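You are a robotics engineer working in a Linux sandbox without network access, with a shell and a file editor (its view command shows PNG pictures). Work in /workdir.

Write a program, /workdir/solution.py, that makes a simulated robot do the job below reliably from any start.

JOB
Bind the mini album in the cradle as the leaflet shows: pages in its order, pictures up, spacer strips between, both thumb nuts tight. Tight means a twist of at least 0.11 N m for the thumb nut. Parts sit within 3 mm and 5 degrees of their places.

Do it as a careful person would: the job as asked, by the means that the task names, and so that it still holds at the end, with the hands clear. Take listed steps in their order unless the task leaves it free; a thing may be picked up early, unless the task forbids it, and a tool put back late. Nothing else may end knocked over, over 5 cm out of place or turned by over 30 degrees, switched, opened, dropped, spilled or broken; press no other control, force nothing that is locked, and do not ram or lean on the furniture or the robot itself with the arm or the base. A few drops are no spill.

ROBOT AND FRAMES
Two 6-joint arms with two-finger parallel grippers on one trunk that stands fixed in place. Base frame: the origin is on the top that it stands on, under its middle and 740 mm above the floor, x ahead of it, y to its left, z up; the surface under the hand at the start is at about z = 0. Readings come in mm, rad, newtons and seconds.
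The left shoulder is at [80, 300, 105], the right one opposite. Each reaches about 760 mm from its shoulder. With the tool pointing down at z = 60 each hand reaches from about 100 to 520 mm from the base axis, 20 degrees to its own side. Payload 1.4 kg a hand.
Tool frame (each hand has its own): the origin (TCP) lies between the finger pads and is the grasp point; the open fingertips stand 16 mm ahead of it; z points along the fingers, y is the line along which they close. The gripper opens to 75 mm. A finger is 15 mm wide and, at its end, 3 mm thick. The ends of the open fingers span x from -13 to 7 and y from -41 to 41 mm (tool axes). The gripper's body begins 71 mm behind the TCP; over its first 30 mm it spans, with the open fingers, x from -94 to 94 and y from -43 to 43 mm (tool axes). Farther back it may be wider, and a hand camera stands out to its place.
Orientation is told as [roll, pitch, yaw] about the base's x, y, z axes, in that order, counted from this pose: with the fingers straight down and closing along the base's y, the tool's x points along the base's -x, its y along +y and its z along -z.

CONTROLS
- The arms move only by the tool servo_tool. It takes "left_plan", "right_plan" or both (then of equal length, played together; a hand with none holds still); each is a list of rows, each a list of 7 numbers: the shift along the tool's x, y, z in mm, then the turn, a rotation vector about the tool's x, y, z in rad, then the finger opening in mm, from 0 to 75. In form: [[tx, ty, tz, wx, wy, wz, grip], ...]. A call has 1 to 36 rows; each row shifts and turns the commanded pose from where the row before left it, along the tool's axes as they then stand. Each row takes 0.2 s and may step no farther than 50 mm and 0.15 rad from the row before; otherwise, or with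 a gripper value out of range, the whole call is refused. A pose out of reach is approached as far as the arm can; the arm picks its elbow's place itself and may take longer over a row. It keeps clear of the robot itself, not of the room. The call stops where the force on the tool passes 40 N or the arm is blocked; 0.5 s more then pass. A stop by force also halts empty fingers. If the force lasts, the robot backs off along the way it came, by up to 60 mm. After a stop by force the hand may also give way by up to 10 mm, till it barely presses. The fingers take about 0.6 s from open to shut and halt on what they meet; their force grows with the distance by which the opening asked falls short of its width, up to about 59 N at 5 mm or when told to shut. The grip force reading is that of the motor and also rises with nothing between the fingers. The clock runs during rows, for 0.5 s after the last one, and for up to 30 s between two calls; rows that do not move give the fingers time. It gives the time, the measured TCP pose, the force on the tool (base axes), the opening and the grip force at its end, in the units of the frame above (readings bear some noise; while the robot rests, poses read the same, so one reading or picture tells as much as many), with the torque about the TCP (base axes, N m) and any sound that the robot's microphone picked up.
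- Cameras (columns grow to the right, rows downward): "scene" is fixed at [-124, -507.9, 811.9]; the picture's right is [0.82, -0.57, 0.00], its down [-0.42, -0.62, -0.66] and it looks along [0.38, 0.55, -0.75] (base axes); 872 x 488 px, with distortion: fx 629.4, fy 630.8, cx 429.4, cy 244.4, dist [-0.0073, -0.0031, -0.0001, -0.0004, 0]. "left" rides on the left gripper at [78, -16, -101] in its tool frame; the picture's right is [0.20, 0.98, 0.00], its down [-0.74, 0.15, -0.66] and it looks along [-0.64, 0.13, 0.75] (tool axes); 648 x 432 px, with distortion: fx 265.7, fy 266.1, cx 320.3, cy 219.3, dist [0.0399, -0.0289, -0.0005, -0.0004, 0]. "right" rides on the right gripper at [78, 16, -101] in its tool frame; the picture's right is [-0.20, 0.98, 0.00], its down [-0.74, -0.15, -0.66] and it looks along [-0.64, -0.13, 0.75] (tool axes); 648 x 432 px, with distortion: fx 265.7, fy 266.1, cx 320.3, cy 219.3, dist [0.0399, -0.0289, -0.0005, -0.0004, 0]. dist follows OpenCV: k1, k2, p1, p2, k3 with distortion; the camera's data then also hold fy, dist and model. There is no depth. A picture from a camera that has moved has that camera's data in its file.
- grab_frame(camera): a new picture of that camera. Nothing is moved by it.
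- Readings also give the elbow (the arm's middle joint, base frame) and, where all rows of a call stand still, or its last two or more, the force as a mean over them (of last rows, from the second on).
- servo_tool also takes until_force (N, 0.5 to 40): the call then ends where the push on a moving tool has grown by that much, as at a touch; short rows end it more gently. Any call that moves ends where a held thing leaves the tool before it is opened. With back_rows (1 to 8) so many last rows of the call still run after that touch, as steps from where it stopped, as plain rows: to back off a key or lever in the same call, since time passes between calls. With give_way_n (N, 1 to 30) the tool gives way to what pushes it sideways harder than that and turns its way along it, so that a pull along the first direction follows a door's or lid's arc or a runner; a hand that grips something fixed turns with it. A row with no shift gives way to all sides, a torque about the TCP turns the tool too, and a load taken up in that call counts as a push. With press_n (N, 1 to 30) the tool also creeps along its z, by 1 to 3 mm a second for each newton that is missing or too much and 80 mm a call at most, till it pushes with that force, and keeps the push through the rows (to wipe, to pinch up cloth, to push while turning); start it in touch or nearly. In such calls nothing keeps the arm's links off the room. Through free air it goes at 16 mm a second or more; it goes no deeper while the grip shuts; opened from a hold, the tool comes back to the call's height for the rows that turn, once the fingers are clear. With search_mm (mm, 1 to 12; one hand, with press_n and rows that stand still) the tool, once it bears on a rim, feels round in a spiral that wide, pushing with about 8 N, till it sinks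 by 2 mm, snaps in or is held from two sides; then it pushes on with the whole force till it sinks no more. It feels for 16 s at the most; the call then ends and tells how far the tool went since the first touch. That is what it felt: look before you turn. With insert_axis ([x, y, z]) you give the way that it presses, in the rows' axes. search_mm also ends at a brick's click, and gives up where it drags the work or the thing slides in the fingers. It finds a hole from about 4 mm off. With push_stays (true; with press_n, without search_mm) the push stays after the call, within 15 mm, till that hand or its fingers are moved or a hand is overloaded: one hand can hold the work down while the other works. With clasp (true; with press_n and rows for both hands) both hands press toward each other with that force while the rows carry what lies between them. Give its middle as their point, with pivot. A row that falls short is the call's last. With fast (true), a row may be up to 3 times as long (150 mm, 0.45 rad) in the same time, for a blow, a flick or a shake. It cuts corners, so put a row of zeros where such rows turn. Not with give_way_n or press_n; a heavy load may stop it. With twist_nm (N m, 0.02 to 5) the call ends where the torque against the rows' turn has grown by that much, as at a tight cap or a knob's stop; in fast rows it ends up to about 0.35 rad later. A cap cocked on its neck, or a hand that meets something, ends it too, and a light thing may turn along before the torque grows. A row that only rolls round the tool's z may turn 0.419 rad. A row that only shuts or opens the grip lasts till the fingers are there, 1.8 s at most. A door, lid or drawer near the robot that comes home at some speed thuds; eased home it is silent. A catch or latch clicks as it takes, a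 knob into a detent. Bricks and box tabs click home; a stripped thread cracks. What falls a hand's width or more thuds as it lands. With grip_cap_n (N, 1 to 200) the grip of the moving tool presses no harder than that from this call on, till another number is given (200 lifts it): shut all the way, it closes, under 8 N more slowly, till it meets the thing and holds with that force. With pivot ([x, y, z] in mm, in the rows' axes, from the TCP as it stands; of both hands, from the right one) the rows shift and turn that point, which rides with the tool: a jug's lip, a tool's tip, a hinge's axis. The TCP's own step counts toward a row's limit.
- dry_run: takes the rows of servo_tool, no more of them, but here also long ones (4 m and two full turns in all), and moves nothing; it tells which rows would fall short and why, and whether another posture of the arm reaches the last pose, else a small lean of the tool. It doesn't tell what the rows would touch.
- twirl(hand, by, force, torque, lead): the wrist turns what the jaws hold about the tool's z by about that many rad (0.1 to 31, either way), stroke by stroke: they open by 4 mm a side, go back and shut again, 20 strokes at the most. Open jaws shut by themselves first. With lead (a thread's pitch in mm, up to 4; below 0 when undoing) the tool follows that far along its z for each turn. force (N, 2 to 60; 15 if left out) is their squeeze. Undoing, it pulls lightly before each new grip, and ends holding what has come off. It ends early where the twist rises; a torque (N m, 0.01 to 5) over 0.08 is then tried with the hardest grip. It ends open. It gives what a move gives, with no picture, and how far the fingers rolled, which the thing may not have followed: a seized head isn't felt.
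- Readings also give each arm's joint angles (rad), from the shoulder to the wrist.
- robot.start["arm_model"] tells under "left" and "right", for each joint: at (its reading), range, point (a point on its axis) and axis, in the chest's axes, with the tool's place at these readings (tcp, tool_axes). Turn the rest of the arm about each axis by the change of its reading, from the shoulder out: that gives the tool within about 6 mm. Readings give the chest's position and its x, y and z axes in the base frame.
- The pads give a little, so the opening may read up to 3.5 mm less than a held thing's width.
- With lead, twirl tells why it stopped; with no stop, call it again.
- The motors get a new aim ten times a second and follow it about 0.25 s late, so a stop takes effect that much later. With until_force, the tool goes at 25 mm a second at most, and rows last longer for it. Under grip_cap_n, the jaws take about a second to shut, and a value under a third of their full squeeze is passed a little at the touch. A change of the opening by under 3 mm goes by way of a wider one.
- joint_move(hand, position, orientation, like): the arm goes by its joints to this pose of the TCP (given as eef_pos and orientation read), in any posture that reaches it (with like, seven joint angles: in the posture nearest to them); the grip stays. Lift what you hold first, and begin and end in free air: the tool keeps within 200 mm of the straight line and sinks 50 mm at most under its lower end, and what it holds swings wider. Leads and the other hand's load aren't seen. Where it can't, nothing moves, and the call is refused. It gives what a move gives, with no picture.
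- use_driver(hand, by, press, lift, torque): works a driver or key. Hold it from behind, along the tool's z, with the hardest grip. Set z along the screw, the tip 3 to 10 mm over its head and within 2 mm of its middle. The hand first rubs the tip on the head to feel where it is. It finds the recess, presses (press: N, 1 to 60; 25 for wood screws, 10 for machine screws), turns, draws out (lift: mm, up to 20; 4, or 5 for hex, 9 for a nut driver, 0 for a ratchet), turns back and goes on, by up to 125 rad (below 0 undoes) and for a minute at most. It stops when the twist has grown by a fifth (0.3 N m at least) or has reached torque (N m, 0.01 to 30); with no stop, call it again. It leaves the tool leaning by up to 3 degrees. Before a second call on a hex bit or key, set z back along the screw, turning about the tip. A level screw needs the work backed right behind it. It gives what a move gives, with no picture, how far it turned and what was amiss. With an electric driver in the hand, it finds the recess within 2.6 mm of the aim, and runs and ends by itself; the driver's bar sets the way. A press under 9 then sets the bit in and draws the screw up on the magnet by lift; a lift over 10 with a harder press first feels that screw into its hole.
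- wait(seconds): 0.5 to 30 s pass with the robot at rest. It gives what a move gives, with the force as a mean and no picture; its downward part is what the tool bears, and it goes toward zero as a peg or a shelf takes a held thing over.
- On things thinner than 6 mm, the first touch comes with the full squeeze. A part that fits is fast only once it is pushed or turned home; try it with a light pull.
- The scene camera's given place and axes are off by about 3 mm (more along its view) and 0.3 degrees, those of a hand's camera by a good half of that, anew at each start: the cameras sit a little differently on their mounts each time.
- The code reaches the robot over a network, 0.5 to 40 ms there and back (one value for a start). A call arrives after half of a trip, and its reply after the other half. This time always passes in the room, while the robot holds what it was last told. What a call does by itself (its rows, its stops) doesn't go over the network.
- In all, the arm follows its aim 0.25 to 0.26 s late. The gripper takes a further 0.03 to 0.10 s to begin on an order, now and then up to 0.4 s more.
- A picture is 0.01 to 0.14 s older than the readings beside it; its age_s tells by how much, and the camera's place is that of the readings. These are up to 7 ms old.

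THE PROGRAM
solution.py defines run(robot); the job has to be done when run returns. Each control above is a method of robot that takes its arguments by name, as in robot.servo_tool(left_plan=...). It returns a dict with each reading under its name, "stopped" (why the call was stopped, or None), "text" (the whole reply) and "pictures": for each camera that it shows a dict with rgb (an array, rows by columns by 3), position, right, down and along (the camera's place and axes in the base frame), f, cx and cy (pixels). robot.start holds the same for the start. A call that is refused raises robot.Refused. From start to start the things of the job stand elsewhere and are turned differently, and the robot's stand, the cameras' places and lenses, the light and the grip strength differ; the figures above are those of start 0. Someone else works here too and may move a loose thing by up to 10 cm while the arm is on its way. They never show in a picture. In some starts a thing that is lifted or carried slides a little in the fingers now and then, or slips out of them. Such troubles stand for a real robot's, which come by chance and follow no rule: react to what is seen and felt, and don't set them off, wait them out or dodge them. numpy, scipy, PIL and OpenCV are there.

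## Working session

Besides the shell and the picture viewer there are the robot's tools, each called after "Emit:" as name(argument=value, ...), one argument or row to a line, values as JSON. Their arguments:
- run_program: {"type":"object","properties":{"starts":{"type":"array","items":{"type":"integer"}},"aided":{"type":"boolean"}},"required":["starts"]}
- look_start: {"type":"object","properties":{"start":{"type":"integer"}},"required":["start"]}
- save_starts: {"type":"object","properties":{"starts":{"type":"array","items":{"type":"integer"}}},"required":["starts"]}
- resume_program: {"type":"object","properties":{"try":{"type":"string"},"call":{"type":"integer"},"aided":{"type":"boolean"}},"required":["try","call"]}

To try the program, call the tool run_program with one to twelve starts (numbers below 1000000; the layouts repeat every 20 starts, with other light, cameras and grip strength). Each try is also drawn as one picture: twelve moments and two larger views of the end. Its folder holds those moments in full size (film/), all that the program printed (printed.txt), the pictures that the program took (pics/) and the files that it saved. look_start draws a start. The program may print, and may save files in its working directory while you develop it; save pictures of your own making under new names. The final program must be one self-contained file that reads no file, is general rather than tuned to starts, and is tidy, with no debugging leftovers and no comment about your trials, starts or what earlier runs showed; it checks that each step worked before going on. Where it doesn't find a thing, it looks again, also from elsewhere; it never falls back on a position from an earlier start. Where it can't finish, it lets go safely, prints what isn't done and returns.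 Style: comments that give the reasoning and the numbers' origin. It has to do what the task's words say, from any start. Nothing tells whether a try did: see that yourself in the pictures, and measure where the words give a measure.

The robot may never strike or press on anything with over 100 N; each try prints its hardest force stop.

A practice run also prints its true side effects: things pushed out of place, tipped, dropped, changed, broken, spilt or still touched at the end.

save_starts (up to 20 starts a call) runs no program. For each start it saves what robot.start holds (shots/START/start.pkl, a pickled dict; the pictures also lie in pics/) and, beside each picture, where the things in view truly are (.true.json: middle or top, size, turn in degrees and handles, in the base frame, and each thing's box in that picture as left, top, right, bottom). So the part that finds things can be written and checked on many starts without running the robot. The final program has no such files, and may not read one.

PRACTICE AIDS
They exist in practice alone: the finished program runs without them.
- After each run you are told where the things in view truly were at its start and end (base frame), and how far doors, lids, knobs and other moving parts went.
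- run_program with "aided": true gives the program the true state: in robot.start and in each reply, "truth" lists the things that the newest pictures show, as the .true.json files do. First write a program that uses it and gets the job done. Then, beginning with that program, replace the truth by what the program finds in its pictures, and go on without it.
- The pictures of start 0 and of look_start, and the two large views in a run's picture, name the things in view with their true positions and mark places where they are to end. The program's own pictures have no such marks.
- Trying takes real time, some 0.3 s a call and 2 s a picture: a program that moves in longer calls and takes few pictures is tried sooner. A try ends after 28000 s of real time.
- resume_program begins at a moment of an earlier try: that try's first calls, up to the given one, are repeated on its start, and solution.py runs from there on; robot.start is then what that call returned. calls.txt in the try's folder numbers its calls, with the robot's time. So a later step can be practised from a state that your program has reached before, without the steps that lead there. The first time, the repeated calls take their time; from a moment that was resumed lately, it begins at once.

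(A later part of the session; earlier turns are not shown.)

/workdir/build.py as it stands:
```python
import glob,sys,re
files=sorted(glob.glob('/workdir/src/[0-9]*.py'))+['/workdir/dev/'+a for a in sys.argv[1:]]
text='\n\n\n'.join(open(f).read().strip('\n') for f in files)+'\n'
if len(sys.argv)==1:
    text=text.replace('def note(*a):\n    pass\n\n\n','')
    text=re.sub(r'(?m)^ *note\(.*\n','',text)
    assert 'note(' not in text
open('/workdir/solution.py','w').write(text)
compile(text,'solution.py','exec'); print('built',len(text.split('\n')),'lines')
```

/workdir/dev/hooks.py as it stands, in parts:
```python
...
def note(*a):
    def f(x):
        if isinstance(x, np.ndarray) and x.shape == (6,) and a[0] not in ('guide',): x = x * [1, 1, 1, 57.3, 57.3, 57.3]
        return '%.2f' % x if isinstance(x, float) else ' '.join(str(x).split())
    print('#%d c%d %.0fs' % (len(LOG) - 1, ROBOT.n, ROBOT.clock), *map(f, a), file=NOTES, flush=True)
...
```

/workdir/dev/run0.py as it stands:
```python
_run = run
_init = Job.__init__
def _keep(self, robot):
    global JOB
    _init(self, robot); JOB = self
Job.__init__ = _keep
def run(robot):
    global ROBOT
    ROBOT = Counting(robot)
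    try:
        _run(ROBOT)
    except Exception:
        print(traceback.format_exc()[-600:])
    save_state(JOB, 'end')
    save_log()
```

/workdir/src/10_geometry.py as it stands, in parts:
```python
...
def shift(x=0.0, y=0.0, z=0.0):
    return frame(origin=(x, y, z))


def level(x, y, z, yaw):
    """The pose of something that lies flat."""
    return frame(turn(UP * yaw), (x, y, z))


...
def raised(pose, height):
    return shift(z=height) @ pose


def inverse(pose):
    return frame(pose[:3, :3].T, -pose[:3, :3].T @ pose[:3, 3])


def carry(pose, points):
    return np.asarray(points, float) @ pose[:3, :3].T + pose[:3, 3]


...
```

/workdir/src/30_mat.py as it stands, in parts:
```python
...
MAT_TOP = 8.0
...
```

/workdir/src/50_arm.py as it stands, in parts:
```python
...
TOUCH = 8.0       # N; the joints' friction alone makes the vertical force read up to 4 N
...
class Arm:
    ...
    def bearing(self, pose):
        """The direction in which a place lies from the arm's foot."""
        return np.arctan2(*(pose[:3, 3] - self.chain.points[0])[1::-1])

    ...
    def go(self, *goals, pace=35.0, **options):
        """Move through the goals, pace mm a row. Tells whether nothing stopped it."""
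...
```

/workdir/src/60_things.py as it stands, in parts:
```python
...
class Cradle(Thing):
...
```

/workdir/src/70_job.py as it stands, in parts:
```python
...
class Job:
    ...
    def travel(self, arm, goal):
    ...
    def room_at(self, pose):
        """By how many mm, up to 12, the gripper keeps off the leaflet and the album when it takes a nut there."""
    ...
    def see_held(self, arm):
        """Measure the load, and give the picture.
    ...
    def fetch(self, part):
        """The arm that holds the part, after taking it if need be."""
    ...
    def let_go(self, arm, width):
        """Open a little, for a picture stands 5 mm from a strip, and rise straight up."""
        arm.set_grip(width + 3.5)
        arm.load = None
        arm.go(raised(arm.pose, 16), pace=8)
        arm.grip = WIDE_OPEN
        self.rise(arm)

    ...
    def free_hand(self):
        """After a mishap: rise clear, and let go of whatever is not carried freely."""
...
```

Emit:
run_program(
  starts=[212,214,37,73,188,79],
  aided=true,
)

```text
start 212: the program ran to its end; ended at 835 s after 643 calls; force stops 0; side effects: none; picture: runs/064_start212/film.png
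truly, at the start (base frame, mm): binding cradle middle [240.0, 9.0, 23.0], turned 165.0 degrees; post cover middle [225.0, -295.0, 42.0], turned -90.0 degrees; spacer strip middle [182.0, -145.0, 22.0], turned -89.0 degrees; album page middle [335.0, 181.0, 23.0], turned -87.0 degrees; spacer strip middle [236.0, -145.0, 22.0], turned -92.0 degrees; album page middle [225.0, 331.0, 23.0], turned -89.0 degrees; spacer strip middle [290.0, -145.0, 22.0], turned -90.0 degrees; album page middle [335.0, 331.0, 23.0], turned -91.0 degrees; spacer strip middle [344.0, -145.0, 22.0], turned -88.0 degrees; album page middle [225.0, 181.0, 23.0], turned -93.0 degrees; spacer strip middle [398.0, -145.0, 22.0], turned -91.0 degrees; patterned cover middle [335.0, -295.0, 22.0], turned -92.0 degrees; thumb nut middle [360.0, 55.0, 14.0], turned 90.0 degrees; thumb nut middle [360.0, -15.0, 14.0], turned 90.0 degrees; drying rest middle [280.0, 335.0, 14.0], turned -90.0 degrees; drying rest middle [280.0, -295.0, 14.0], turned -90.0 degrees
truly, at the end (base frame, mm): binding cradle middle [240.0, 9.0, 23.0], turned 165.0 degrees; post cover middle [241.0, 9.0, 54.0], turned -16.0 degrees; album page middle [244.0, 8.0, 42.0], turned -16.0 degrees; album page middle [245.0, 8.0, 48.0], turned -15.0 degrees; album page middle [244.0, 8.0, 55.0], turned -15.0 degrees; album page middle [245.0, 7.0, 61.0], turned -16.0 degrees; patterned cover middle [240.0, 9.0, 66.0], turned -16.0 degrees; thumb nut middle [279.0, 17.0, 74.0], turned 82.0 degrees; thumb nut middle [212.0, 36.0, 74.0], turned 83.0 degrees; drying rest middle [280.0, 335.0, 14.0], turned -90.0 degrees; drying rest middle [280.0, -295.0, 14.0], turned -90.0 degrees; drying rest middle [280.0, 185.0, 14.0],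 turned -90.0 degrees; drying rest middle [290.0, -145.0, 14.0], turned -90.0 degrees; napkin middle [208.0, -732.0, 23.0], its own corners [[228.0, -704.0, 2.0], [259.0, -773.0, 20.0], [283.0, -785.0, 47.0], [115.0, -799.0, 0.0]], 27% lying open; project board middle [290.0, 20.0, 4.0], turned -90.0 degrees; pen pot middle [595.0, -535.0, 49.0], turned 90.0 degrees
Trouble: the post cover has caught above its seat.
The album is bound and both nuts are tight.

start 214: the program ran to its end; ended at 736 s after 598 calls; force stops 0; side effects: none; picture: runs/064_start214/film.png
truly, at the start (base frame, mm): binding cradle middle [230.0, 20.0, 23.0], turned -90.0 degrees; post cover middle [225.0, -295.0, 42.0], turned -90.0 degrees; spacer strip middle [182.0, -145.0, 22.0], turned -89.0 degrees; album page middle [335.0, 181.0, 23.0], turned -87.0 degrees; spacer strip middle [236.0, -145.0, 22.0], turned -92.0 degrees; album page middle [225.0, 331.0, 23.0], turned -89.0 degrees; spacer strip middle [290.0, -145.0, 22.0], turned -90.0 degrees; album page middle [335.0, 331.0, 23.0], turned -91.0 degrees; spacer strip middle [344.0, -145.0, 22.0], turned -88.0 degrees; album page middle [225.0, 181.0, 23.0], turned -93.0 degrees; spacer strip middle [398.0, -145.0, 22.0], turned -91.0 degrees; patterned cover middle [335.0, -295.0, 22.0], turned -92.0 degrees; thumb nut middle [360.0, 55.0, 14.0], turned 90.0 degrees; thumb nut middle [342.0, -3.0, 14.0], turned -89.0 degrees; drying rest middle [280.0, -295.0, 14.0], turned -90.0 degrees; drying rest middle [280.0, 335.0, 14.0], turned -90.0 degrees
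truly, at the end (base frame, mm): binding cradle middle [230.0, 20.0, 23.0], turned -90.0 degrees; post cover middle [229.0, 20.0, 54.0], turned -90.0 degrees; album page middle [230.0, 15.0, 42.0], turned -90.0 degrees; album page middle [230.0, 14.0, 48.0], turned -90.0 degrees; album page middle [230.0, 15.0, 55.0], turned -90.0 degrees; album page middle [229.0, 15.0, 61.0], turned -90.0 degrees; patterned cover middle [229.0, 19.0, 66.0], turned -90.0 degrees; thumb nut middle [248.0, 55.0, 74.0], turned 67.0 degrees; thumb nut middle [249.0, -15.0, 74.0], turned -77.0 degrees; drying rest middle [280.0, 335.0, 14.0], turned -90.0 degrees; drying rest middle [280.0, -295.0, 14.0], turned -90.0 degrees; drying rest middle [280.0, 185.0, 14.0], turned -90.0 degrees; drying rest middle [290.0, -145.0, 14.0], turned -90.0 degrees; napkin middle [208.0, -732.0, 23.0], its own corners [[228.0, -704.0, 2.0], [259.0, -773.0, 20.0], [283.0, -785.0, 47.0], [115.0, -799.0, 0.0]], 27% lying open; project board middle [290.0, 20.0, 4.0], turned -90.0 degrees; pen pot middle [595.0, -535.0, 49.0], turned 90.0 degrees
The album is bound and both nuts are tight.

start 37: the program ran to its end; ended at 753 s after 600 calls; force stops 0; side effects: none; picture: runs/064_start37/film.png
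truly, at the start (base frame, mm): binding cradle middle [230.0, 20.0, 23.0], turned -90.0 degrees; post cover middle [225.0, -295.0, 42.0], turned -90.0 degrees; spacer strip middle [182.0, -145.0, 22.0], turned -89.0 degrees; album page middle [335.0, 181.0, 23.0], turned -87.0 degrees; spacer strip middle [236.0, -145.0, 22.0], turned -92.0 degrees; album page middle [225.0, 331.0, 23.0], turned -89.0 degrees; spacer strip middle [290.0, -145.0, 22.0], turned -90.0 degrees; album page middle [335.0, 331.0, 23.0], turned -91.0 degrees; spacer strip middle [344.0, -145.0, 22.0], turned -88.0 degrees; album page middle [225.0, 181.0, 23.0], turned -93.0 degrees; spacer strip middle [398.0, -145.0, 22.0], turned -91.0 degrees; patterned cover middle [335.0, -295.0, 22.0], turned -92.0 degrees; thumb nut middle [368.0, 65.0, 14.0], turned -97.0 degrees; thumb nut middle [372.0, 3.0, 14.0], turned -136.0 degrees; drying rest middle [280.0, 335.0, 14.0], turned -90.0 degrees; drying rest middle [280.0, -295.0, 14.0], turned -90.0 degrees
truly, at the end (base frame, mm): binding cradle middle [230.0, 20.0, 23.0], turned -90.0 degrees; post cover middle [230.0, 20.0, 54.0], turned -90.0 degrees; spacer strip middle [249.0, 20.0, 43.0], turned -90.0 degrees; album page middle [230.0, 15.0, 42.0], turned -90.0 degrees; album page middle [230.0, 15.0, 48.0], turned -90.0 degrees; album page middle [229.0, 15.0, 55.0], turned -91.0 degrees; album page middle [229.0, 15.0, 61.0], turned -91.0 degrees; patterned cover middle [229.0, 20.0, 66.0], turned -91.0 degrees; thumb nut middle [249.0, 55.0, 73.0], turned -125.0 degrees; thumb nut middle [249.0, -15.0, 73.0], turned -126.0 degrees; drying rest middle [280.0, 335.0, 14.0], turned -90.0 degrees; drying rest middle [280.0,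 -295.0, 14.0], turned -90.0 degrees; drying rest middle [280.0, 185.0, 14.0], turned -90.0 degrees; drying rest middle [290.0, -145.0, 14.0], turned -90.0 degrees; napkin middle [208.0, -732.0, 23.0], its own corners [[228.0, -704.0, 2.0], [259.0, -773.0, 20.0], [283.0, -785.0, 47.0], [115.0, -799.0, 0.0]], 27% lying open; project board middle [290.0, 20.0, 4.0], turned -90.0 degrees
The album is bound and both nuts are tight.

start 73: the program ran to its end; ended at 730 s after 588 calls; force stops 0; side effects: none; picture: runs/064_start73/film.png
truly, at the start (base frame, mm): binding cradle middle [266.0, 68.0, 23.0], turned -67.0 degrees; post cover middle [275.0, -245.0, 42.0], turned -90.0 degrees; spacer strip middle [232.0, -95.0, 22.0], turned -89.0 degrees; album page middle [385.0, 231.0, 23.0], turned -87.0 degrees; spacer strip middle [286.0, -95.0, 22.0], turned -92.0 degrees; album page middle [275.0, 381.0, 23.0], turned -89.0 degrees; spacer strip middle [340.0, -95.0, 22.0], turned -90.0 degrees; album page middle [385.0, 381.0, 23.0], turned -91.0 degrees; spacer strip middle [394.0, -95.0, 22.0], turned -88.0 degrees; album page middle [275.0, 231.0, 23.0], turned -93.0 degrees; spacer strip middle [448.0, -95.0, 22.0], turned -91.0 degrees; patterned cover middle [385.0, -245.0, 22.0], turned -92.0 degrees; thumb nut middle [410.0, 105.0, 14.0], turned 90.0 degrees; thumb nut middle [421.0, 45.0, 14.0], turned -172.0 degrees; drying rest middle [330.0, 235.0, 14.0], turned -90.0 degrees; drying rest middle [330.0, -245.0, 14.0], turned -90.0 degrees
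truly, at the end (base frame, mm): binding cradle middle [266.0, 68.0, 23.0], turned -67.0 degrees; post cover middle [266.0, 68.0, 54.0], turned -67.0 degrees; album page middle [268.0, 64.0, 42.0], turned -67.0 degrees; album page middle [268.0, 64.0, 48.0], turned -67.0 degrees; album page middle [269.0, 63.0, 55.0], turned -67.0 degrees; album page middle [268.0, 63.0, 61.0], turned -67.0 degrees; patterned cover middle [267.0, 67.0, 66.0], turned -67.0 degrees; thumb nut middle [270.0, 107.0, 74.0], turned 76.0 degrees; thumb nut middle [297.0, 43.0, 74.0], turned -176.0 degrees; drying rest middle [330.0, 385.0, 14.0], turned -90.0 degrees; drying rest middle [330.0, -245.0, 14.0], turned -90.0 degrees; drying rest middle [330.0, 235.0, 14.0], turned -90.0 degrees; drying rest middle [340.0, -95.0, 14.0], turned -90.0 degrees; napkin middle [258.0, -682.0, 23.0], its own corners [[278.0, -654.0, 2.0], [309.0, -723.0, 20.0], [333.0, -735.0, 47.0], [165.0, -749.0, 0.0]], 27% lying open; project board middle [340.0, 70.0, 4.0], turned -90.0 degrees; napkin middle [43.0, -669.0, 21.0], its own corners [[53.0, -625.0, 0.0], [96.0, -715.0, 7.0], [-23.0, -782.0, 0.0], [-70.0, -616.0, 0.0]], 35% lying open
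The album is bound and both nuts are tight.

start 188: the program ran to its end; ended at 738 s after 620 calls; force stops 0; side effects: none; picture: runs/064_start188/film.png
truly, at the start (base frame, mm): binding cradle middle [280.0, 70.0, 23.0], turned -90.0 degrees; post cover middle [275.0, -245.0, 42.0], turned -90.0 degrees; spacer strip middle [232.0, -95.0, 22.0], turned -89.0 degrees; album page middle [385.0, 231.0, 23.0], turned -87.0 degrees; spacer strip middle [286.0, -95.0, 22.0], turned -92.0 degrees; album page middle [275.0, 381.0, 23.0], turned -89.0 degrees; spacer strip middle [340.0, -95.0, 22.0], turned -90.0 degrees; album page middle [385.0, 381.0, 23.0], turned -91.0 degrees; spacer strip middle [394.0, -95.0, 22.0], turned -88.0 degrees; album page middle [275.0, 231.0, 23.0], turned -93.0 degrees; spacer strip middle [448.0, -95.0, 22.0], turned -91.0 degrees; patterned cover middle [385.0, -245.0, 22.0], turned -92.0 degrees; thumb nut middle [410.0, 105.0, 14.0], turned 90.0 degrees; thumb nut middle [410.0, 35.0, 14.0], turned 90.0 degrees; drying rest middle [330.0, -245.0, 14.0], turned -90.0 degrees; drying rest middle [330.0, 235.0, 14.0], turned -90.0 degrees
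truly, at the end (base frame, mm): binding cradle middle [280.0, 70.0, 23.0], turned -90.0 degrees; post cover middle [280.0, 70.0, 54.0], turned -90.0 degrees; album page middle [280.0, 65.0, 42.0], turned -91.0 degrees; album page middle [281.0, 66.0, 48.0], turned -90.0 degrees; album page middle [280.0, 66.0, 55.0], turned -90.0 degrees; album page middle [280.0, 66.0, 61.0], turned -90.0 degrees; patterned cover middle [280.0, 70.0, 66.0], turned -91.0 degrees; thumb nut middle [299.0, 35.0, 74.0], turned 68.0 degrees; thumb nut middle [300.0, 105.0, 74.0], turned 73.0 degrees; drying rest middle [330.0, 385.0, 14.0], turned -90.0 degrees; drying rest middle [330.0, -245.0, 14.0], turned -90.0 degrees; drying rest middle [330.0, 235.0, 14.0], turned -90.0 degrees; drying rest middle [340.0, -95.0, 14.0], turned -90.0 degrees; napkin middle [258.0, -682.0, 23.0], its own corners [[278.0, -654.0, 2.0], [309.0, -723.0, 20.0], [333.0, -735.0, 47.0], [165.0, -749.0, 0.0]], 27% lying open; project board middle [340.0, 70.0, 4.0], turned -90.0 degrees; napkin middle [43.0, -669.0, 21.0], its own corners [[53.0, -625.0, 0.0], [96.0, -715.0, 7.0], [-23.0, -782.0, 0.0], [-70.0, -616.0, 0.0]], 35% lying open
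The album is bound and both nuts are tight.

start 79: the program ran to its end; ended at 772 s after 643 calls; force stops 0; side effects: none; picture: runs/064_start79/film.png
truly, at the start (base frame, mm): binding cradle middle [228.0, 38.0, 23.0], turned -4.0 degrees; post cover middle [225.0, -295.0, 42.0], turned -90.0 degrees; spacer strip middle [182.0, -145.0, 22.0], turned -89.0 degrees; album page middle [335.0, 181.0, 23.0], turned -87.0 degrees; spacer strip middle [236.0, -145.0, 22.0], turned -92.0 degrees; album page middle [225.0, 331.0, 23.0], turned -89.0 degrees; spacer strip middle [290.0, -145.0, 22.0], turned -90.0 degrees; album page middle [335.0, 331.0, 23.0], turned -91.0 degrees; spacer strip middle [344.0, -145.0, 22.0], turned -88.0 degrees; album page middle [225.0, 181.0, 23.0], turned -93.0 degrees; spacer strip middle [398.0, -145.0, 22.0], turned -91.0 degrees; patterned cover middle [335.0, -295.0, 22.0], turned -92.0 degrees; thumb nut middle [345.0, 71.0, 14.0], turned 131.0 degrees; thumb nut middle [360.0, -15.0, 14.0], turned 90.0 degrees; drying rest middle [280.0, -295.0, 14.0], turned -90.0 degrees; drying rest middle [280.0, 335.0, 14.0], turned -90.0 degrees
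truly, at the end (base frame, mm): binding cradle middle [228.0, 38.0, 23.0], turned -4.0 degrees; post cover middle [228.0, 38.0, 54.0], turned -4.0 degrees; album page middle [232.0, 38.0, 42.0], turned -4.0 degrees; album page middle [232.0, 38.0, 48.0], turned -5.0 degrees; spacer strip middle [229.0, 57.0, 50.0], turned 176.0 degrees; album page middle [233.0, 38.0, 55.0], turned -4.0 degrees; patterned cover middle [228.0, 38.0, 66.0], turned -5.0 degrees; thumb nut middle [195.0, 59.0, 74.0], turned 118.0 degrees; thumb nut middle [264.0, 54.0, 74.0], turned 89.0 degrees; drying rest middle [280.0, 335.0, 14.0], turned -90.0 degrees; drying rest middle [280.0, -295.0, 14.0], turned -90.0 degrees; drying rest middle [280.0, 185.0, 14.0], turned -90.0 degrees; drying rest middle [290.0, -145.0, 14.0], turned -90.0 degrees; napkin middle [208.0, -732.0, 23.0], its own corners [[228.0, -704.0, 2.0], [259.0, -773.0, 20.0], [283.0, -785.0, 47.0], [115.0, -799.0, 0.0]], 27% lying open; project board middle [290.0, 20.0, 4.0], turned -90.0 degrees; pen pot middle [595.0, -535.0, 49.0], turned 90.0 degrees
The album is bound and both nuts are tight.
```

```bash
cd /workdir; R=$(ls runs | tail -1 | cut -d_ -f1); for f in runs/${R}_start*/notes.txt; do echo $f; grep -E "TROUBLE|PLAN thumb" $f | cut -c1-150; done
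```

```text
runs/064_start188/notes.txt
#143 c337 365s PLAN thumb nut left 0.03 [-1. 0. 0.] [408.66 34.74 7.87] -37.25 12.00
#193 c469 539s PLAN thumb nut left 0.02 [-1. 0. 0.] [408.93 104.83 7.87] -29.21 12.00
runs/064_start212/notes.txt
#24 c53 84s TROUBLE the post cover has caught above its seat
#161 c388 465s PLAN thumb nut left 0.01 [-1. 0. 0.] [359.56 -15.09 7.82] -46.47 12.00
#201 c498 633s PLAN thumb nut left 0.01 [-1. 0. 0.] [359.33 54.93 7.84] -39.33 12.00
runs/064_start214/notes.txt
#136 c327 363s PLAN thumb nut left 0.01 [-1. 0. 0.] [360.61 54.88 7.87] -39.20 12.00
#178 c442 533s PLAN thumb nut right 0.02 [-1. 0. 0.] [342.71 -3.23 7.83] 46.37 12.00
runs/064_start37/notes.txt
#142 c339 377s PLAN thumb nut left 0.01 [-1. 0. 0.] [368.17 65.28 7.82] -37.30 12.00
#183 c454 549s PLAN thumb nut right 0.02 [-1. 0. 0.] [372.2 3.03 7.87] 44.15 12.00
runs/064_start73/notes.txt
#144 c341 373s PLAN thumb nut left 0.01 [-1. 0. 0.] [410.9 105.93 7.88] -28.95 12.00
#185 c453 536s PLAN thumb nut left 0.02 [-1. 0. 0.] [422.18 45.94 7.86] -35.05 12.00
runs/064_start79/notes.txt
#153 c361 400s PLAN thumb nut left 0.01 [-1. 0. 0.] [345.09 71.05 7.88] -38.77 12.00
#200 c486 569s PLAN thumb nut left 0.02 [-1. 0. 0.] [359.93 -15.14 7.84] -46.42 12.00
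```

```bash
cd /workdir && awk '/PLAN post/{p=1} p{print} /TRUE/{if(p)exit}' runs/064_start212/notes.txt | grep -v search | cut -c1-190; cat dev/early.py dev/drop0.py
```

```text
#10 c22 51s PLAN post cover right 0.01 [-1. 0. 0.] [ 224.98 -295.45 20.01] -89.89 12.00
#11 c24 55s lying post cover True 0.92 346 [-0.2 0.67 0.07 0.01 0.05 -0.08]
#12 c26 60s lying post cover True 0.91 332 [-0.07 0.11 -0.09 0.06 -0.04 0.1 ]
#12 c26 60s grasp error [ 0.73 0.27 -4.97] [-0.7 -0.7 0.3]
#13 c28 61s lying post cover True 0.87 300 [-0.03 0.07 -0.01 0.06 -0.03 -0.05]
#13 c28 61s grasp error [ 0.33 -0.23 -0.01] [-1.2 -0.6 1.9]
#13 c29 62s shut 58.80 28.1
#14 c31 64s held post cover True 0.83 264 [-0.63 0.05 -0.08 -0.1 0.21 -0.13] 58.80 [-0.4 0.5 -2.8]
#15 c33 68s held post cover True 0.85 263 [-0.06 0. -0.13 -0.02 0.07 -0. ] 58.80 [0.5 2. 1.8]
#15 c33 68s cradle 0.92 157 [-0.51 0.03 0.01 -0. -0.02 -0.02]
#16 c35 70s held post cover True 0.82 263 [-0.28 -0.04 0.24 -0.03 -0.04 0.09] 58.80 [1. 1.2 1.8]
#16 c35 70s guide 2.16 [14.45 14.93] False
#17 c37 71s held post cover True 0.85 263 [-0.07 -0.04 0.08 0.02 -0. 0.04] 58.80 [ 0.2 -1.1 2.4]
#17 c37 71s guide 0.65 [8.86 9.32] False
#18 c39 73s held post cover True 0.83 263 [-0.02 0. -0. -0.01 -0.01 0.01] 58.80 [ 0.1 -0.3 0.7]
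#18 c39 73s guide 0.92 [8.77 9.29] False
#19 c41 74s held post cover True 0.83 263 [-0.03 -0.02 -0.03 -0.03 -0.05 0.04] 58.80 [2. 2.6 1.1]
#19 c41 74s guide 0.86 [7.04 7.48] False
#20 c43 76s held post cover True 0.83 263 [ 0.08 0.03 -0.07 -0.02 0.07 -0.01] 58.80 [1.4 0.9 0.6]
#20 c43 76s guide 0.82 [8.78 9.19] False
#21 c45 77s held post cover True 0.82 263 [-0.07 0. -0.13 -0.03 -0.21 -0.03] 58.80 [1.8 1.6 0. ]
#21 c45 77s guide 0.40 [7.98 8.76] False
#22 c47 78s held post cover True 0.70 261 [ 0.1 0.09 -0.53 -0.1 0.07 -0.17] 58.80 [0.8 1.1 3.8]
#22 c47 78s guide 1.30 [3.58 3.94] False
#22 c47 78s lower 1.30 [3.58 3.94] False
#23 c49 80s lower 1.34 [3.08 3.01] True
#24 c53 84s seated 0.89 346 [-1.61 0.02 3.01 0.95 2.93 0.19] 1.66 [ 6.08 -0.05]
#24 c53 84s TROUBLE the post cover has caught above its seat
#30 c69 104s cradle 0.73 767 [ 0.42 0.07 0.02 0.01 0.01 -0.01]
#30 c69 104s left on album post cover 0.81 618 [ 0.1 -0.22 -0.72 0.26 -0.16 0.08]
#30 c69 104s found [('patterned cover', [335.0, -295.0, 20.0]), ('red page', [334.0, 185.0, 20.0]), ('yellow page', [334.0, 335.0, 20.0]), ('green page', [224.0, 335.0, 20.0]), ('blue page',
#30 c70 104s PLAN post cover left 0.01 [-1. 0. 0.] [237.98 8.74 34.26] -14.79 -29.88
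#31 c72 117s lying post cover True 0.85 346 [-0.25 0.14 0.13 -0.09 -0.02 -0.35]
#32 c74 121s lying post cover True 0.88 344 [-0.22 -0.07 0.25 -0.13 -0.11 0.11]
#32 c74 121s grasp error [ 0.18 -1.61 -5.24] [ 1.7 -1.1 2. ]
#33 c76 122s lying post cover True 0.90 328 [ 0. -0.04 0.14 -0.06 -0.08 -0.02]
#33 c76 122s grasp error [-0.44 0.04 -0.68] [-0.5 0.1 1.6]
#33 c77 124s shut 59.20 26.9
#34 c79 125s held post cover True 0.90 287 [-0.06 0.07 0.02 0.23 -0.49 0.11] 59.20 [ 0.1 0.3 -2.8]
#35 c81 128s held post cover True 0.91 288 [ 0.07 -0.03 -0.06 0.08 0.05 -0. ] 59.20 [ 4. -6.6 0.2]
#35 c81 128s cradle 0.97 147 [-0.4 0. 0. -0. 0. 0.1]
#36 c83 130s held post cover True 0.92 288 [-0.11 -0. 0.04 0.19 0.06 0.03] 59.20 [ 2.6 -3.2 0.5]
#36 c83 130s guide 0.91 [14.04 13.55] False
#37 c85 131s held post cover True 0.91 288 [-0.06 0. -0. 0.09 -0.01 0.02] 59.20 [ 1.3 -2.2 1.2]
#37 c85 131s guide 0.89 [10.01 9.76] False
#38 c87 132s held post cover True 0.88 287 [ 0.01 -0.01 -0.07 0.04 0.05 0.01] 59.20 [ 0.8 -1.2 1.2]
#38 c87 132s guide 0.60 [9.62 8.79] False
#39 c89 134s held post cover True 0.86 288 [ 0.11 -0.01 -0.26 -0.08 -0.13 0.01] 59.20 [ 1.1 -1.8 2.2]
#39 c89 134s guide 0.64 [2.26 1.92] False
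#39 c89 134s lower 0.64 [2.26 1.92] False
#40 c91 135s lower 0.66 [0.54 0.4 ] False
#41 c95 139s seated 0.88 346 [-0.25 -0.26 0.1 -0.14 -0.03 -0.08] 0.44 [0.03 0.16]
#41 c95 139s TRUE ([239.0, 9.0, 54.0], -15.0, 0, [32.0, 76.0]) [238.83 8.67 32.07]
_p2 = Job.persist
def _early(self, step, part):
    if len(self.album.parts) >= 1: raise Trouble('enough')
    _p2(self, step, part)
Job.persist = _early
def run(robot):
    global ROBOT
    ROBOT = Counting(robot)
    rng = np.random.default_rng(int(abs(robot.start['left_eef_pos'][0] * 1000 + robot.start['right_eef_pos'][2] * 77)))
    job = Job(ROBOT)
    try:
        job.find_mat(); job.look_round(job.parts); job.choose_album_pose()
        for part in (job.post_cover, job.strips[0]): job.persist(job.stack, part)
        for part in (job.strips[1], job.pages['green'], job.nuts[0], job.top_cover, job.nuts[1], job.pages['blue'], job.strips[2]):
            try:
                arm = job.fetch(part)
            except Trouble as t:
                note('skip', part.name, t); job.free_hand(); continue
            job.rise(arm)
            a = arm.pose; b = shift(*job.album.pose[:2, 1] * -(35 + part.width / 2)) @ job.holding(arm, part.rim + 18)
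            b = raised(b, max(0, a[2, 3] - b[2, 3])); d = difference(a, b); f = rng.uniform(0, 1.1)
            if f > 0.1: arm.go(moved(a, d * min(f, 1)), pace=25)
            if f > 1: arm.go(job.holding(arm, part.rim + 18), pace=20)
            arm.grip = part.width + 12
            arm.go(moved(arm.pose, np.r_[unit(d[:3]) * 40 * (f < 1), 0, 0, 0]), pace=20)
            arm.load = None; arm.set_grip(75); part.pose = arm.pose @ arm.in_hand
            arm.look(); note('DROP', part.name, f, true_of(part))
        save_state(job, 'dropped')
        job.survey((0,)); job.survey((-95, 85))
    except Exception:
        print(traceback.format_exc()[-600:])
    save_state(job, 'end')
    save_log()
```

```bash
cd /workdir && cat > dev/stage0.py <<'EOF'
_p3 = Job.persist
STAGED = []
def _staged(self, step, part):
    if isinstance(part, Nut) and len(STAGED) < 2:
        s = self.robot.start
        rng = np.random.default_rng(int(abs(s['left_eef_pos'][0] * 1000 + s['right_eef_pos'][2] * 77)) + len(STAGED))
        try:
            if not STAGED: xy = carry(self.mat, (rng.uniform(122, 147), rng.uniform(-75, 85), 0))[:2]
            else:
                while True:
                    p = np.r_[rng.uniform(-100, 100), rng.uniform(-75, 75), 0]
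                    gap = np.linalg.norm((np.abs(p[:2]) - Cradle.half).clip(0)) - 10
                    xy = carry(self.cradle.pose, p)[:2]; m = carry(inverse(self.mat), np.r_[xy, 0])
                    if 4 < gap < 14 and -90 < m[1] < 90 and m[0] > -60: break
            STAGED.append(xy); old = part.pose
            arm = self.fetch(part)
            poses = sorted([level(*xy, MAT_TOP, arm.bearing(shift(*xy)) + a) for a in np.arange(-1.8, 1.9, 0.2)], key=self.room_at, reverse=True)
            best = self.room_at(poses[0]); poses = [p for p in poses if self.room_at(p) > best - 1]
            goal = poses[len(poses) // 2] @ inverse(arm.in_hand)
            self.travel(arm, raised(goal, 20)); self.see_held(arm)
            arm.go(raised(poses[len(poses) // 2] @ inverse(arm.in_hand), -0.5), pace=4, until_force=2 * TOUCH)
            self.let_go(arm, part.width + 6)
            note('STAGED', xy, best); part.pose = old
        except Trouble as t:
            note('STAGING FAILED', t); self.free_hand()
    _p3(self, step, part)
Job.persist = _staged
EOF
python build.py hooks.py run0.py stage0.py
```

```text
built 2043 lines
```

Emit:
run_program(
  starts=[180,181,182,188,192,193,195,199],
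  aided=true,
)

```text
start 180: the program ran to its end; ended at 814 s after 674 calls; force stops 0; side effects: none; picture: runs/065_start180/film.png
truly, at the start (base frame, mm): binding cradle middle [230.0, 20.0, 23.0], turned -90.0 degrees; post cover middle [225.0, -295.0, 42.0], turned -90.0 degrees; spacer strip middle [182.0, -145.0, 22.0], turned -89.0 degrees; album page middle [335.0, 181.0, 23.0], turned -87.0 degrees; spacer strip middle [236.0, -145.0, 22.0], turned -92.0 degrees; album page middle [225.0, 331.0, 23.0], turned -89.0 degrees; spacer strip middle [290.0, -145.0, 22.0], turned -90.0 degrees; album page middle [335.0, 331.0, 23.0], turned -91.0 degrees; spacer strip middle [344.0, -145.0, 22.0], turned -88.0 degrees; album page middle [225.0, 181.0, 23.0], turned -93.0 degrees; spacer strip middle [398.0, -145.0, 22.0], turned -91.0 degrees; patterned cover middle [335.0, -295.0, 22.0], turned -92.0 degrees; thumb nut middle [360.0, 55.0, 14.0], turned 90.0 degrees; thumb nut middle [351.0, -30.0, 14.0], turned -4.0 degrees; drying rest middle [280.0, 335.0, 14.0], turned -90.0 degrees; drying rest middle [280.0, -295.0, 14.0], turned -90.0 degrees
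truly, at the end (base frame, mm): binding cradle middle [230.0, 20.0, 23.0], turned -90.0 degrees; post cover middle [229.0, 20.0, 54.0], turned -90.0 degrees; album page middle [230.0, 15.0, 42.0], turned -91.0 degrees; album page middle [230.0, 15.0, 48.0], turned -91.0 degrees; album page middle [230.0, 15.0, 55.0], turned -91.0 degrees; album page middle [230.0, 16.0, 61.0], turned -91.0 degrees; patterned cover middle [230.0, 19.0, 66.0], turned -91.0 degrees; thumb nut middle [249.0, 55.0, 74.0], turned 73.0 degrees; thumb nut middle [248.0, -15.0, 74.0], turned 137.0 degrees; drying rest middle [280.0, 335.0, 14.0], turned -90.0 degrees; drying rest middle [280.0, -295.0, 14.0], turned -90.0 degrees; drying rest middle [280.0, 185.0, 14.0], turned -90.0 degrees; drying rest middle [290.0, -145.0, 14.0], turned -90.0 degrees; napkin middle [208.0, -732.0, 23.0], its own corners [[228.0, -704.0, 2.0], [259.0, -773.0, 20.0], [283.0, -785.0, 47.0], [115.0, -799.0, 0.0]], 27% lying open; project board middle [290.0, 20.0, 4.0], turned -90.0 degrees; pen pot middle [595.0, -535.0, 49.0], turned 90.0 degrees
Trouble: the thumb nut is no longer where it was.
Trouble: the thumb nut is no longer where it was.
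The album is bound and both nuts are tight.

start 181: the program ran to its end; ended at 858 s after 679 calls; force stops 0; side effects: none; picture: runs/065_start181/film.png
truly, at the start (base frame, mm): binding cradle middle [248.0, 68.0, 23.0], turned 171.0 degrees; post cover middle [225.0, -245.0, 42.0], turned -90.0 degrees; spacer strip middle [182.0, -95.0, 22.0], turned -89.0 degrees; album page middle [335.0, 231.0, 23.0], turned -87.0 degrees; spacer strip middle [236.0, -95.0, 22.0], turned -92.0 degrees; album page middle [225.0, 381.0, 23.0], turned -89.0 degrees; spacer strip middle [290.0, -95.0, 22.0], turned -90.0 degrees; album page middle [335.0, 381.0, 23.0], turned -91.0 degrees; spacer strip middle [344.0, -95.0, 22.0], turned -88.0 degrees; album page middle [225.0, 231.0, 23.0], turned -93.0 degrees; spacer strip middle [398.0, -95.0, 22.0], turned -91.0 degrees; patterned cover middle [335.0, -245.0, 22.0], turned -92.0 degrees; thumb nut middle [360.0, 105.0, 14.0], turned 90.0 degrees; thumb nut middle [360.0, 35.0, 14.0], turned 90.0 degrees; drying rest middle [280.0, -245.0, 14.0], turned -90.0 degrees; drying rest middle [280.0, 235.0, 14.0], turned -90.0 degrees
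truly, at the end (base frame, mm): binding cradle middle [248.0, 68.0, 23.0], turned 171.0 degrees; post cover middle [248.0, 68.0, 54.0], turned -9.0 degrees; album page middle [253.0, 67.0, 42.0], turned -9.0 degrees; album page middle [252.0, 68.0, 48.0], turned -9.0 degrees; album page middle [253.0, 67.0, 55.0], turned -9.0 degrees; album page middle [252.0, 67.0, 61.0], turned -9.0 degrees; patterned cover middle [249.0, 67.0, 66.0], turned -9.0 degrees; thumb nut middle [217.0, 92.0, 74.0], turned 70.0 degrees; thumb nut middle [286.0, 81.0, 74.0], turned 138.0 degrees; drying rest middle [280.0, 385.0, 14.0], turned -90.0 degrees; drying rest middle [280.0, -245.0, 14.0], turned -90.0 degrees; drying rest middle [280.0, 235.0, 14.0], turned -90.0 degrees; drying rest middle [290.0, -95.0, 14.0], turned -90.0 degrees; napkin middle [208.0, -682.0, 23.0], its own corners [[228.0, -654.0, 2.0], [259.0, -723.0, 20.0], [283.0, -735.0, 47.0], [115.0, -749.0, 0.0]], 27% lying open; project board middle [290.0, 70.0, 4.0], turned -90.0 degrees; pen pot middle [595.0, -485.0, 49.0], turned 90.0 degrees
Trouble: the thumb nut is no longer where it was.
Trouble: the thumb nut is no longer where it was.
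The album is bound and both nuts are tight.

start 182: the program ran to its end; ended at 845 s after 678 calls; force stops 0; side effects: none; picture: runs/065_start182/film.png
truly, at the start (base frame, mm): binding cradle middle [230.0, -80.0, 23.0], turned -90.0 degrees; post cover middle [225.0, -395.0, 42.0], turned -90.0 degrees; spacer strip middle [182.0, -245.0, 22.0], turned -89.0 degrees; album page middle [335.0, 81.0, 23.0], turned -87.0 degrees; spacer strip middle [236.0, -245.0, 22.0], turned -92.0 degrees; album page middle [225.0, 231.0, 23.0], turned -89.0 degrees; spacer strip middle [290.0, -245.0, 22.0], turned -90.0 degrees; album page middle [335.0, 231.0, 23.0], turned -91.0 degrees; spacer strip middle [344.0, -245.0, 22.0], turned -88.0 degrees; album page middle [225.0, 81.0, 23.0], turned -93.0 degrees; spacer strip middle [398.0, -245.0, 22.0], turned -91.0 degrees; patterned cover middle [335.0, -395.0, 22.0], turned -92.0 degrees; thumb nut middle [351.0, -28.0, 14.0], turned 14.0 degrees; thumb nut middle [367.0, -130.0, 14.0], turned -36.0 degrees; drying rest middle [290.0, -245.0, 14.0], turned -90.0 degrees; drying rest middle [280.0, 235.0, 14.0], turned -90.0 degrees
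truly, at the end (base frame, mm): binding cradle middle [230.0, -80.0, 23.0], turned -90.0 degrees; post cover middle [230.0, -80.0, 54.0], turned -90.0 degrees; spacer strip middle [249.0, -80.0, 56.0], turned -90.0 degrees; album page middle [230.0, -85.0, 42.0], turned -90.0 degrees; spacer strip middle [249.0, -80.0, 43.0], turned -90.0 degrees; album page middle [230.0, -85.0, 48.0], turned -90.0 degrees; spacer strip middle [249.0, -80.0, 37.0], turned 90.0 degrees; album page middle [230.0, -84.0, 55.0], turned -90.0 degrees; spacer strip middle [249.0, -80.0, 50.0], turned -90.0 degrees; album page middle [230.0, -84.0, 61.0], turned -90.0 degrees; spacer strip middle [249.0, -80.0, 63.0], turned 90.0 degrees; patterned cover middle [230.0, -81.0, 66.0], turned -90.0 degrees; thumb nut middle [249.0, -115.0, 74.0], turned 19.0 degrees; thumb nut middle [249.0, -45.0, 74.0], turned -6.0 degrees; drying rest middle [280.0, -395.0, 14.0], turned -90.0 degrees; drying rest middle [290.0, -245.0, 14.0], turned -90.0 degrees
Trouble: the thumb nut is no longer where it was.
Trouble: the thumb nut is no longer where it was.
The album is bound and both nuts are tight.

start 188: the program ran to its end; ended at 837 s after 678 calls; force stops 0; side effects: none; picture: runs/065_start188/film.png
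truly, at the start (base frame, mm): binding cradle middle [280.0, 70.0, 23.0], turned -90.0 degrees; post cover middle [275.0, -245.0, 42.0], turned -90.0 degrees; spacer strip middle [232.0, -95.0, 22.0], turned -89.0 degrees; album page middle [385.0, 231.0, 23.0], turned -87.0 degrees; spacer strip middle [286.0, -95.0, 22.0], turned -92.0 degrees; album page middle [275.0, 381.0, 23.0], turned -89.0 degrees; spacer strip middle [340.0, -95.0, 22.0], turned -90.0 degrees; album page middle [385.0, 381.0, 23.0], turned -91.0 degrees; spacer strip middle [394.0, -95.0, 22.0], turned -88.0 degrees; album page middle [275.0, 231.0, 23.0], turned -93.0 degrees; spacer strip middle [448.0, -95.0, 22.0], turned -91.0 degrees; patterned cover middle [385.0, -245.0, 22.0], turned -92.0 degrees; thumb nut middle [410.0, 105.0, 14.0], turned 90.0 degrees; thumb nut middle [410.0, 35.0, 14.0], turned 90.0 degrees; drying rest middle [330.0, -245.0, 14.0], turned -90.0 degrees; drying rest middle [330.0, 235.0, 14.0], turned -90.0 degrees
truly, at the end (base frame, mm): binding cradle middle [280.0, 70.0, 23.0], turned -90.0 degrees; post cover middle [280.0, 70.0, 54.0], turned -90.0 degrees; album page middle [280.0, 65.0, 42.0], turned -90.0 degrees; album page middle [280.0, 66.0, 48.0], turned -90.0 degrees; album page middle [280.0, 65.0, 55.0], turned -91.0 degrees; album page middle [280.0, 65.0, 61.0], turned -91.0 degrees; patterned cover middle [280.0, 70.0, 66.0], turned -91.0 degrees; thumb nut middle [299.0, 105.0, 74.0], turned 78.0 degrees; thumb nut middle [299.0, 35.0, 74.0], turned 70.0 degrees; drying rest middle [330.0, 385.0, 14.0], turned -90.0 degrees; drying rest middle [330.0, -245.0, 14.0], turned -90.0 degrees; drying rest middle [330.0, 235.0, 14.0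], turned -90.0 degrees; drying rest middle [340.0, -95.0, 14.0], turned -90.0 degrees; napkin middle [258.0, -682.0, 23.0], its own corners [[278.0, -654.0, 2.0], [309.0, -723.0, 20.0], [333.0, -735.0, 47.0], [165.0, -749.0, 0.0]], 27% lying open; project board middle [340.0, 70.0, 4.0], turned -90.0 degrees; napkin middle [43.0, -669.0, 21.0], its own corners [[53.0, -625.0, 0.0], [96.0, -715.0, 7.0], [-23.0, -782.0, 0.0], [-70.0, -616.0, 0.0]], 35% lying open
Trouble: the thumb nut is no longer where it was.
Trouble: the thumb nut is no longer where it was.
The album is bound and both nuts are tight.

start 192: the program ran to its end; ended at 872 s after 699 calls; force stops 0; side effects: none; picture: runs/065_start192/film.png
truly, at the start (base frame, mm): binding cradle middle [240.0, 9.0, 23.0], turned 165.0 degrees; post cover middle [225.0, -295.0, 42.0], turned -90.0 degrees; spacer strip middle [182.0, -145.0, 22.0], turned -89.0 degrees; album page middle [335.0, 181.0, 23.0], turned -87.0 degrees; spacer strip middle [236.0, -145.0, 22.0], turned -92.0 degrees; album page middle [225.0, 331.0, 23.0], turned -89.0 degrees; spacer strip middle [290.0, -145.0, 22.0], turned -90.0 degrees; album page middle [335.0, 331.0, 23.0], turned -91.0 degrees; spacer strip middle [344.0, -145.0, 22.0], turned -88.0 degrees; album page middle [225.0, 181.0, 23.0], turned -93.0 degrees; spacer strip middle [398.0, -145.0, 22.0], turned -91.0 degrees; patterned cover middle [335.0, -295.0, 22.0], turned -92.0 degrees; thumb nut middle [360.0, 55.0, 14.0], turned 90.0 degrees; thumb nut middle [360.0, -15.0, 14.0], turned 90.0 degrees; drying rest middle [280.0, 335.0, 14.0], turned -90.0 degrees; drying rest middle [280.0, -295.0, 14.0], turned -90.0 degrees
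truly, at the end (base frame, mm): binding cradle middle [240.0, 9.0, 23.0], turned 165.0 degrees; post cover middle [241.0, 9.0, 54.0], turned -16.0 degrees; album page middle [245.0, 8.0, 42.0], turned -15.0 degrees; album page middle [245.0, 8.0, 48.0], turned -15.0 degrees; album page middle [244.0, 7.0, 55.0], turned -16.0 degrees; album page middle [245.0, 7.0, 61.0], turned -16.0 degrees; patterned cover middle [241.0, 8.0, 66.0], turned -16.0 degrees; thumb nut middle [212.0, 36.0, 74.0], turned 81.0 degrees; thumb nut middle [279.0, 18.0, 74.0], turned -63.0 degrees; drying rest middle [280.0, 335.0, 14.0], turned -90.0 degrees; drying rest middle [280.0, -295.0, 14.0], turned -90.0 degrees; drying rest middle [280.0, 185.0, 14.0], turned -90.0 degrees; drying rest middle [290.0, -145.0, 14.0], turned -90.0 degrees; napkin middle [208.0, -732.0, 23.0], its own corners [[228.0, -704.0, 2.0], [259.0, -773.0, 20.0], [283.0, -785.0, 47.0], [115.0, -799.0, 0.0]], 27% lying open; project board middle [290.0, 20.0, 4.0], turned -90.0 degrees; pen pot middle [595.0, -535.0, 49.0], turned 90.0 degrees
Trouble: the thumb nut is no longer where it was.
Trouble: the thumb nut is no longer where it was.
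The album is bound and both nuts are tight.

start 193: the program ran to its end; ended at 870 s after 723 calls; force stops 0; side effects: none; picture: runs/065_start193/film.png
truly, at the start (base frame, mm): binding cradle middle [266.0, 68.0, 23.0], turned -67.0 degrees; post cover middle [275.0, -245.0, 42.0], turned -90.0 degrees; spacer strip middle [232.0, -95.0, 22.0], turned -89.0 degrees; album page middle [385.0, 231.0, 23.0], turned -87.0 degrees; spacer strip middle [286.0, -95.0, 22.0], turned -92.0 degrees; album page middle [275.0, 381.0, 23.0], turned -89.0 degrees; spacer strip middle [340.0, -95.0, 22.0], turned -90.0 degrees; album page middle [385.0, 381.0, 23.0], turned -91.0 degrees; spacer strip middle [394.0, -95.0, 22.0], turned -88.0 degrees; album page middle [275.0, 231.0, 23.0], turned -93.0 degrees; spacer strip middle [448.0, -95.0, 22.0], turned -91.0 degrees; patterned cover middle [385.0, -245.0, 22.0], turned -92.0 degrees; thumb nut middle [410.0, 105.0, 14.0], turned 90.0 degrees; thumb nut middle [421.0, 45.0, 14.0], turned -172.0 degrees; drying rest middle [330.0, 235.0, 14.0], turned -90.0 degrees; drying rest middle [330.0, -245.0, 14.0], turned -90.0 degrees
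truly, at the end (base frame, mm): binding cradle middle [266.0, 68.0, 23.0], turned -67.0 degrees; post cover middle [266.0, 68.0, 54.0], turned -67.0 degrees; album page middle [268.0, 64.0, 42.0], turned -67.0 degrees; album page middle [268.0, 64.0, 48.0], turned -67.0 degrees; album page middle [268.0, 64.0, 55.0], turned -67.0 degrees; album page middle [268.0, 63.0, 61.0], turned -67.0 degrees; patterned cover middle [266.0, 68.0, 66.0], turned -67.0 degrees; thumb nut middle [270.0, 107.0, 74.0], turned 96.0 degrees; thumb nut middle [297.0, 43.0, 74.0], turned -180.0 degrees; drying rest middle [330.0, 385.0, 14.0], turned -90.0 degrees; drying rest middle [330.0, -245.0, 14.0], turned -90.0 degrees; drying rest middle [330.0, 235.0, 14.0], turned -90.0 degrees; drying rest middle [340.0, -95.0, 14.0], turned -90.0 degrees; napkin middle [258.0, -682.0, 23.0], its own corners [[278.0, -654.0, 2.0], [309.0, -723.0, 20.0], [333.0, -735.0, 47.0], [165.0, -749.0, 0.0]], 27% lying open; project board middle [340.0, 70.0, 4.0], turned -90.0 degrees; napkin middle [43.0, -669.0, 21.0], its own corners [[53.0, -625.0, 0.0], [96.0, -715.0, 7.0], [-23.0, -782.0, 0.0], [-70.0, -616.0, 0.0]], 35% lying open
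Trouble: the thumb nut is no longer where it was.
Trouble: the thumb nut is no longer where it was.
The album is bound and both nuts are tight.

start 195: the program ran to its end; ended at 953 s after 774 calls; force stops 0; side effects: none; picture: runs/065_start195/film.png
truly, at the start (base frame, mm): binding cradle middle [234.0, 51.0, 23.0], turned 12.0 degrees; post cover middle [225.0, -245.0, 42.0], turned -90.0 degrees; spacer strip middle [182.0, -95.0, 22.0], turned -89.0 degrees; album page middle [335.0, 231.0, 23.0], turned -87.0 degrees; spacer strip middle [236.0, -95.0, 22.0], turned -92.0 degrees; album page middle [225.0, 381.0, 23.0], turned -89.0 degrees; spacer strip middle [290.0, -95.0, 22.0], turned -90.0 degrees; album page middle [335.0, 381.0, 23.0], turned -91.0 degrees; spacer strip middle [344.0, -95.0, 22.0], turned -88.0 degrees; album page middle [225.0, 231.0, 23.0], turned -93.0 degrees; spacer strip middle [398.0, -95.0, 22.0], turned -91.0 degrees; patterned cover middle [335.0, -245.0, 22.0], turned -92.0 degrees; thumb nut middle [360.0, 105.0, 14.0], turned 90.0 degrees; thumb nut middle [360.0, 35.0, 14.0], turned 90.0 degrees; drying rest middle [280.0, -245.0, 14.0], turned -90.0 degrees; drying rest middle [280.0, 235.0, 14.0], turned -90.0 degrees
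truly, at the end (base frame, mm): binding cradle middle [234.0, 51.0, 23.0], turned 12.0 degrees; post cover middle [235.0, 51.0, 54.0], turned -168.0 degrees; album page middle [230.0, 49.0, 42.0], turned -168.0 degrees; spacer strip middle [239.0, 32.0, 56.0], turned -168.0 degrees; album page middle [230.0, 50.0, 48.0], turned -168.0 degrees; spacer strip middle [238.0, 31.0, 50.0], turned -168.0 degrees; album page middle [230.0, 49.0, 55.0], turned -168.0 degrees; spacer strip middle [239.0, 32.0, 37.0], turned -168.0 degrees; album page middle [230.0, 50.0, 61.0], turned -168.0 degrees; spacer strip middle [238.0, 32.0, 43.0], turned -169.0 degrees; patterned cover middle [234.0, 50.0, 66.0], turned -168.0 degrees; thumb nut middle [204.0, 25.0, 73.0], turned 46.0 degrees; thumb nut middle [273.0, 39.0, 73.0], turned 174.0 degrees; drying rest middle [280.0, 385.0, 14.0], turned -90.0 degrees; drying rest middle [280.0, -245.0, 14.0], turned -90.0 degrees; drying rest middle [280.0, 235.0, 14.0], turned -90.0 degrees
Trouble: the thumb nut is no longer where it was.
Trouble: the thumb nut is no longer where it was.
Trouble: the thumb nut is no longer where it was.
Trouble: the thumb nut is no longer where it was.
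The album is bound and both nuts are tight.

start 199: the program ran to its end; ended at 842 s after 654 calls; force stops 0; side effects: none; picture: runs/065_start199/film.png
truly, at the start (base frame, mm): binding cradle middle [228.0, 38.0, 23.0], turned -4.0 degrees; post cover middle [225.0, -295.0, 42.0], turned -90.0 degrees; spacer strip middle [182.0, -145.0, 22.0], turned -89.0 degrees; album page middle [335.0, 181.0, 23.0], turned -87.0 degrees; spacer strip middle [236.0, -145.0, 22.0], turned -92.0 degrees; album page middle [225.0, 331.0, 23.0], turned -89.0 degrees; spacer strip middle [290.0, -145.0, 22.0], turned -90.0 degrees; album page middle [335.0, 331.0, 23.0], turned -91.0 degrees; spacer strip middle [344.0, -145.0, 22.0], turned -88.0 degrees; album page middle [225.0, 181.0, 23.0], turned -93.0 degrees; spacer strip middle [398.0, -145.0, 22.0], turned -91.0 degrees; patterned cover middle [335.0, -295.0, 22.0], turned -92.0 degrees; thumb nut middle [345.0, 71.0, 14.0], turned 131.0 degrees; thumb nut middle [360.0, -15.0, 14.0], turned 90.0 degrees; drying rest middle [280.0, -295.0, 14.0], turned -90.0 degrees; drying rest middle [280.0, 335.0, 14.0], turned -90.0 degrees
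truly, at the end (base frame, mm): binding cradle middle [228.0, 38.0, 23.0], turned -4.0 degrees; post cover middle [229.0, 38.0, 54.0], turned -5.0 degrees; album page middle [233.0, 38.0, 42.0], turned -5.0 degrees; album page middle [232.0, 38.0, 48.0], turned -5.0 degrees; spacer strip middle [229.0, 58.0, 43.0], turned 175.0 degrees; album page middle [232.0, 37.0, 55.0], turned -5.0 degrees; spacer strip middle [229.0, 57.0, 50.0], turned -5.0 degrees; patterned cover middle [228.0, 38.0, 66.0], turned -5.0 degrees; thumb nut middle [195.0, 60.0, 73.0], turned 104.0 degrees; thumb nut middle [265.0, 54.0, 74.0], turned 126.0 degrees; drying rest middle [280.0, 335.0, 14.0], turned -90.0 degrees; drying rest middle [280.0, -295.0, 14.0], turned -90.0 degrees; drying rest middle [280.0, 185.0, 14.0], turned -90.0 degrees; drying rest middle [290.0, -145.0, 14.0], turned -90.0 degrees; napkin middle [208.0, -732.0, 23.0], its own corners [[228.0, -704.0, 2.0], [259.0, -773.0, 20.0], [283.0, -785.0, 47.0], [115.0, -799.0, 0.0]], 27% lying open; project board middle [290.0, 20.0, 4.0], turned -90.0 degrees
Trouble: the thumb nut is no longer where it was.
Trouble: the thumb nut is no longer where it was.
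The album is bound and both nuts are tight.
```

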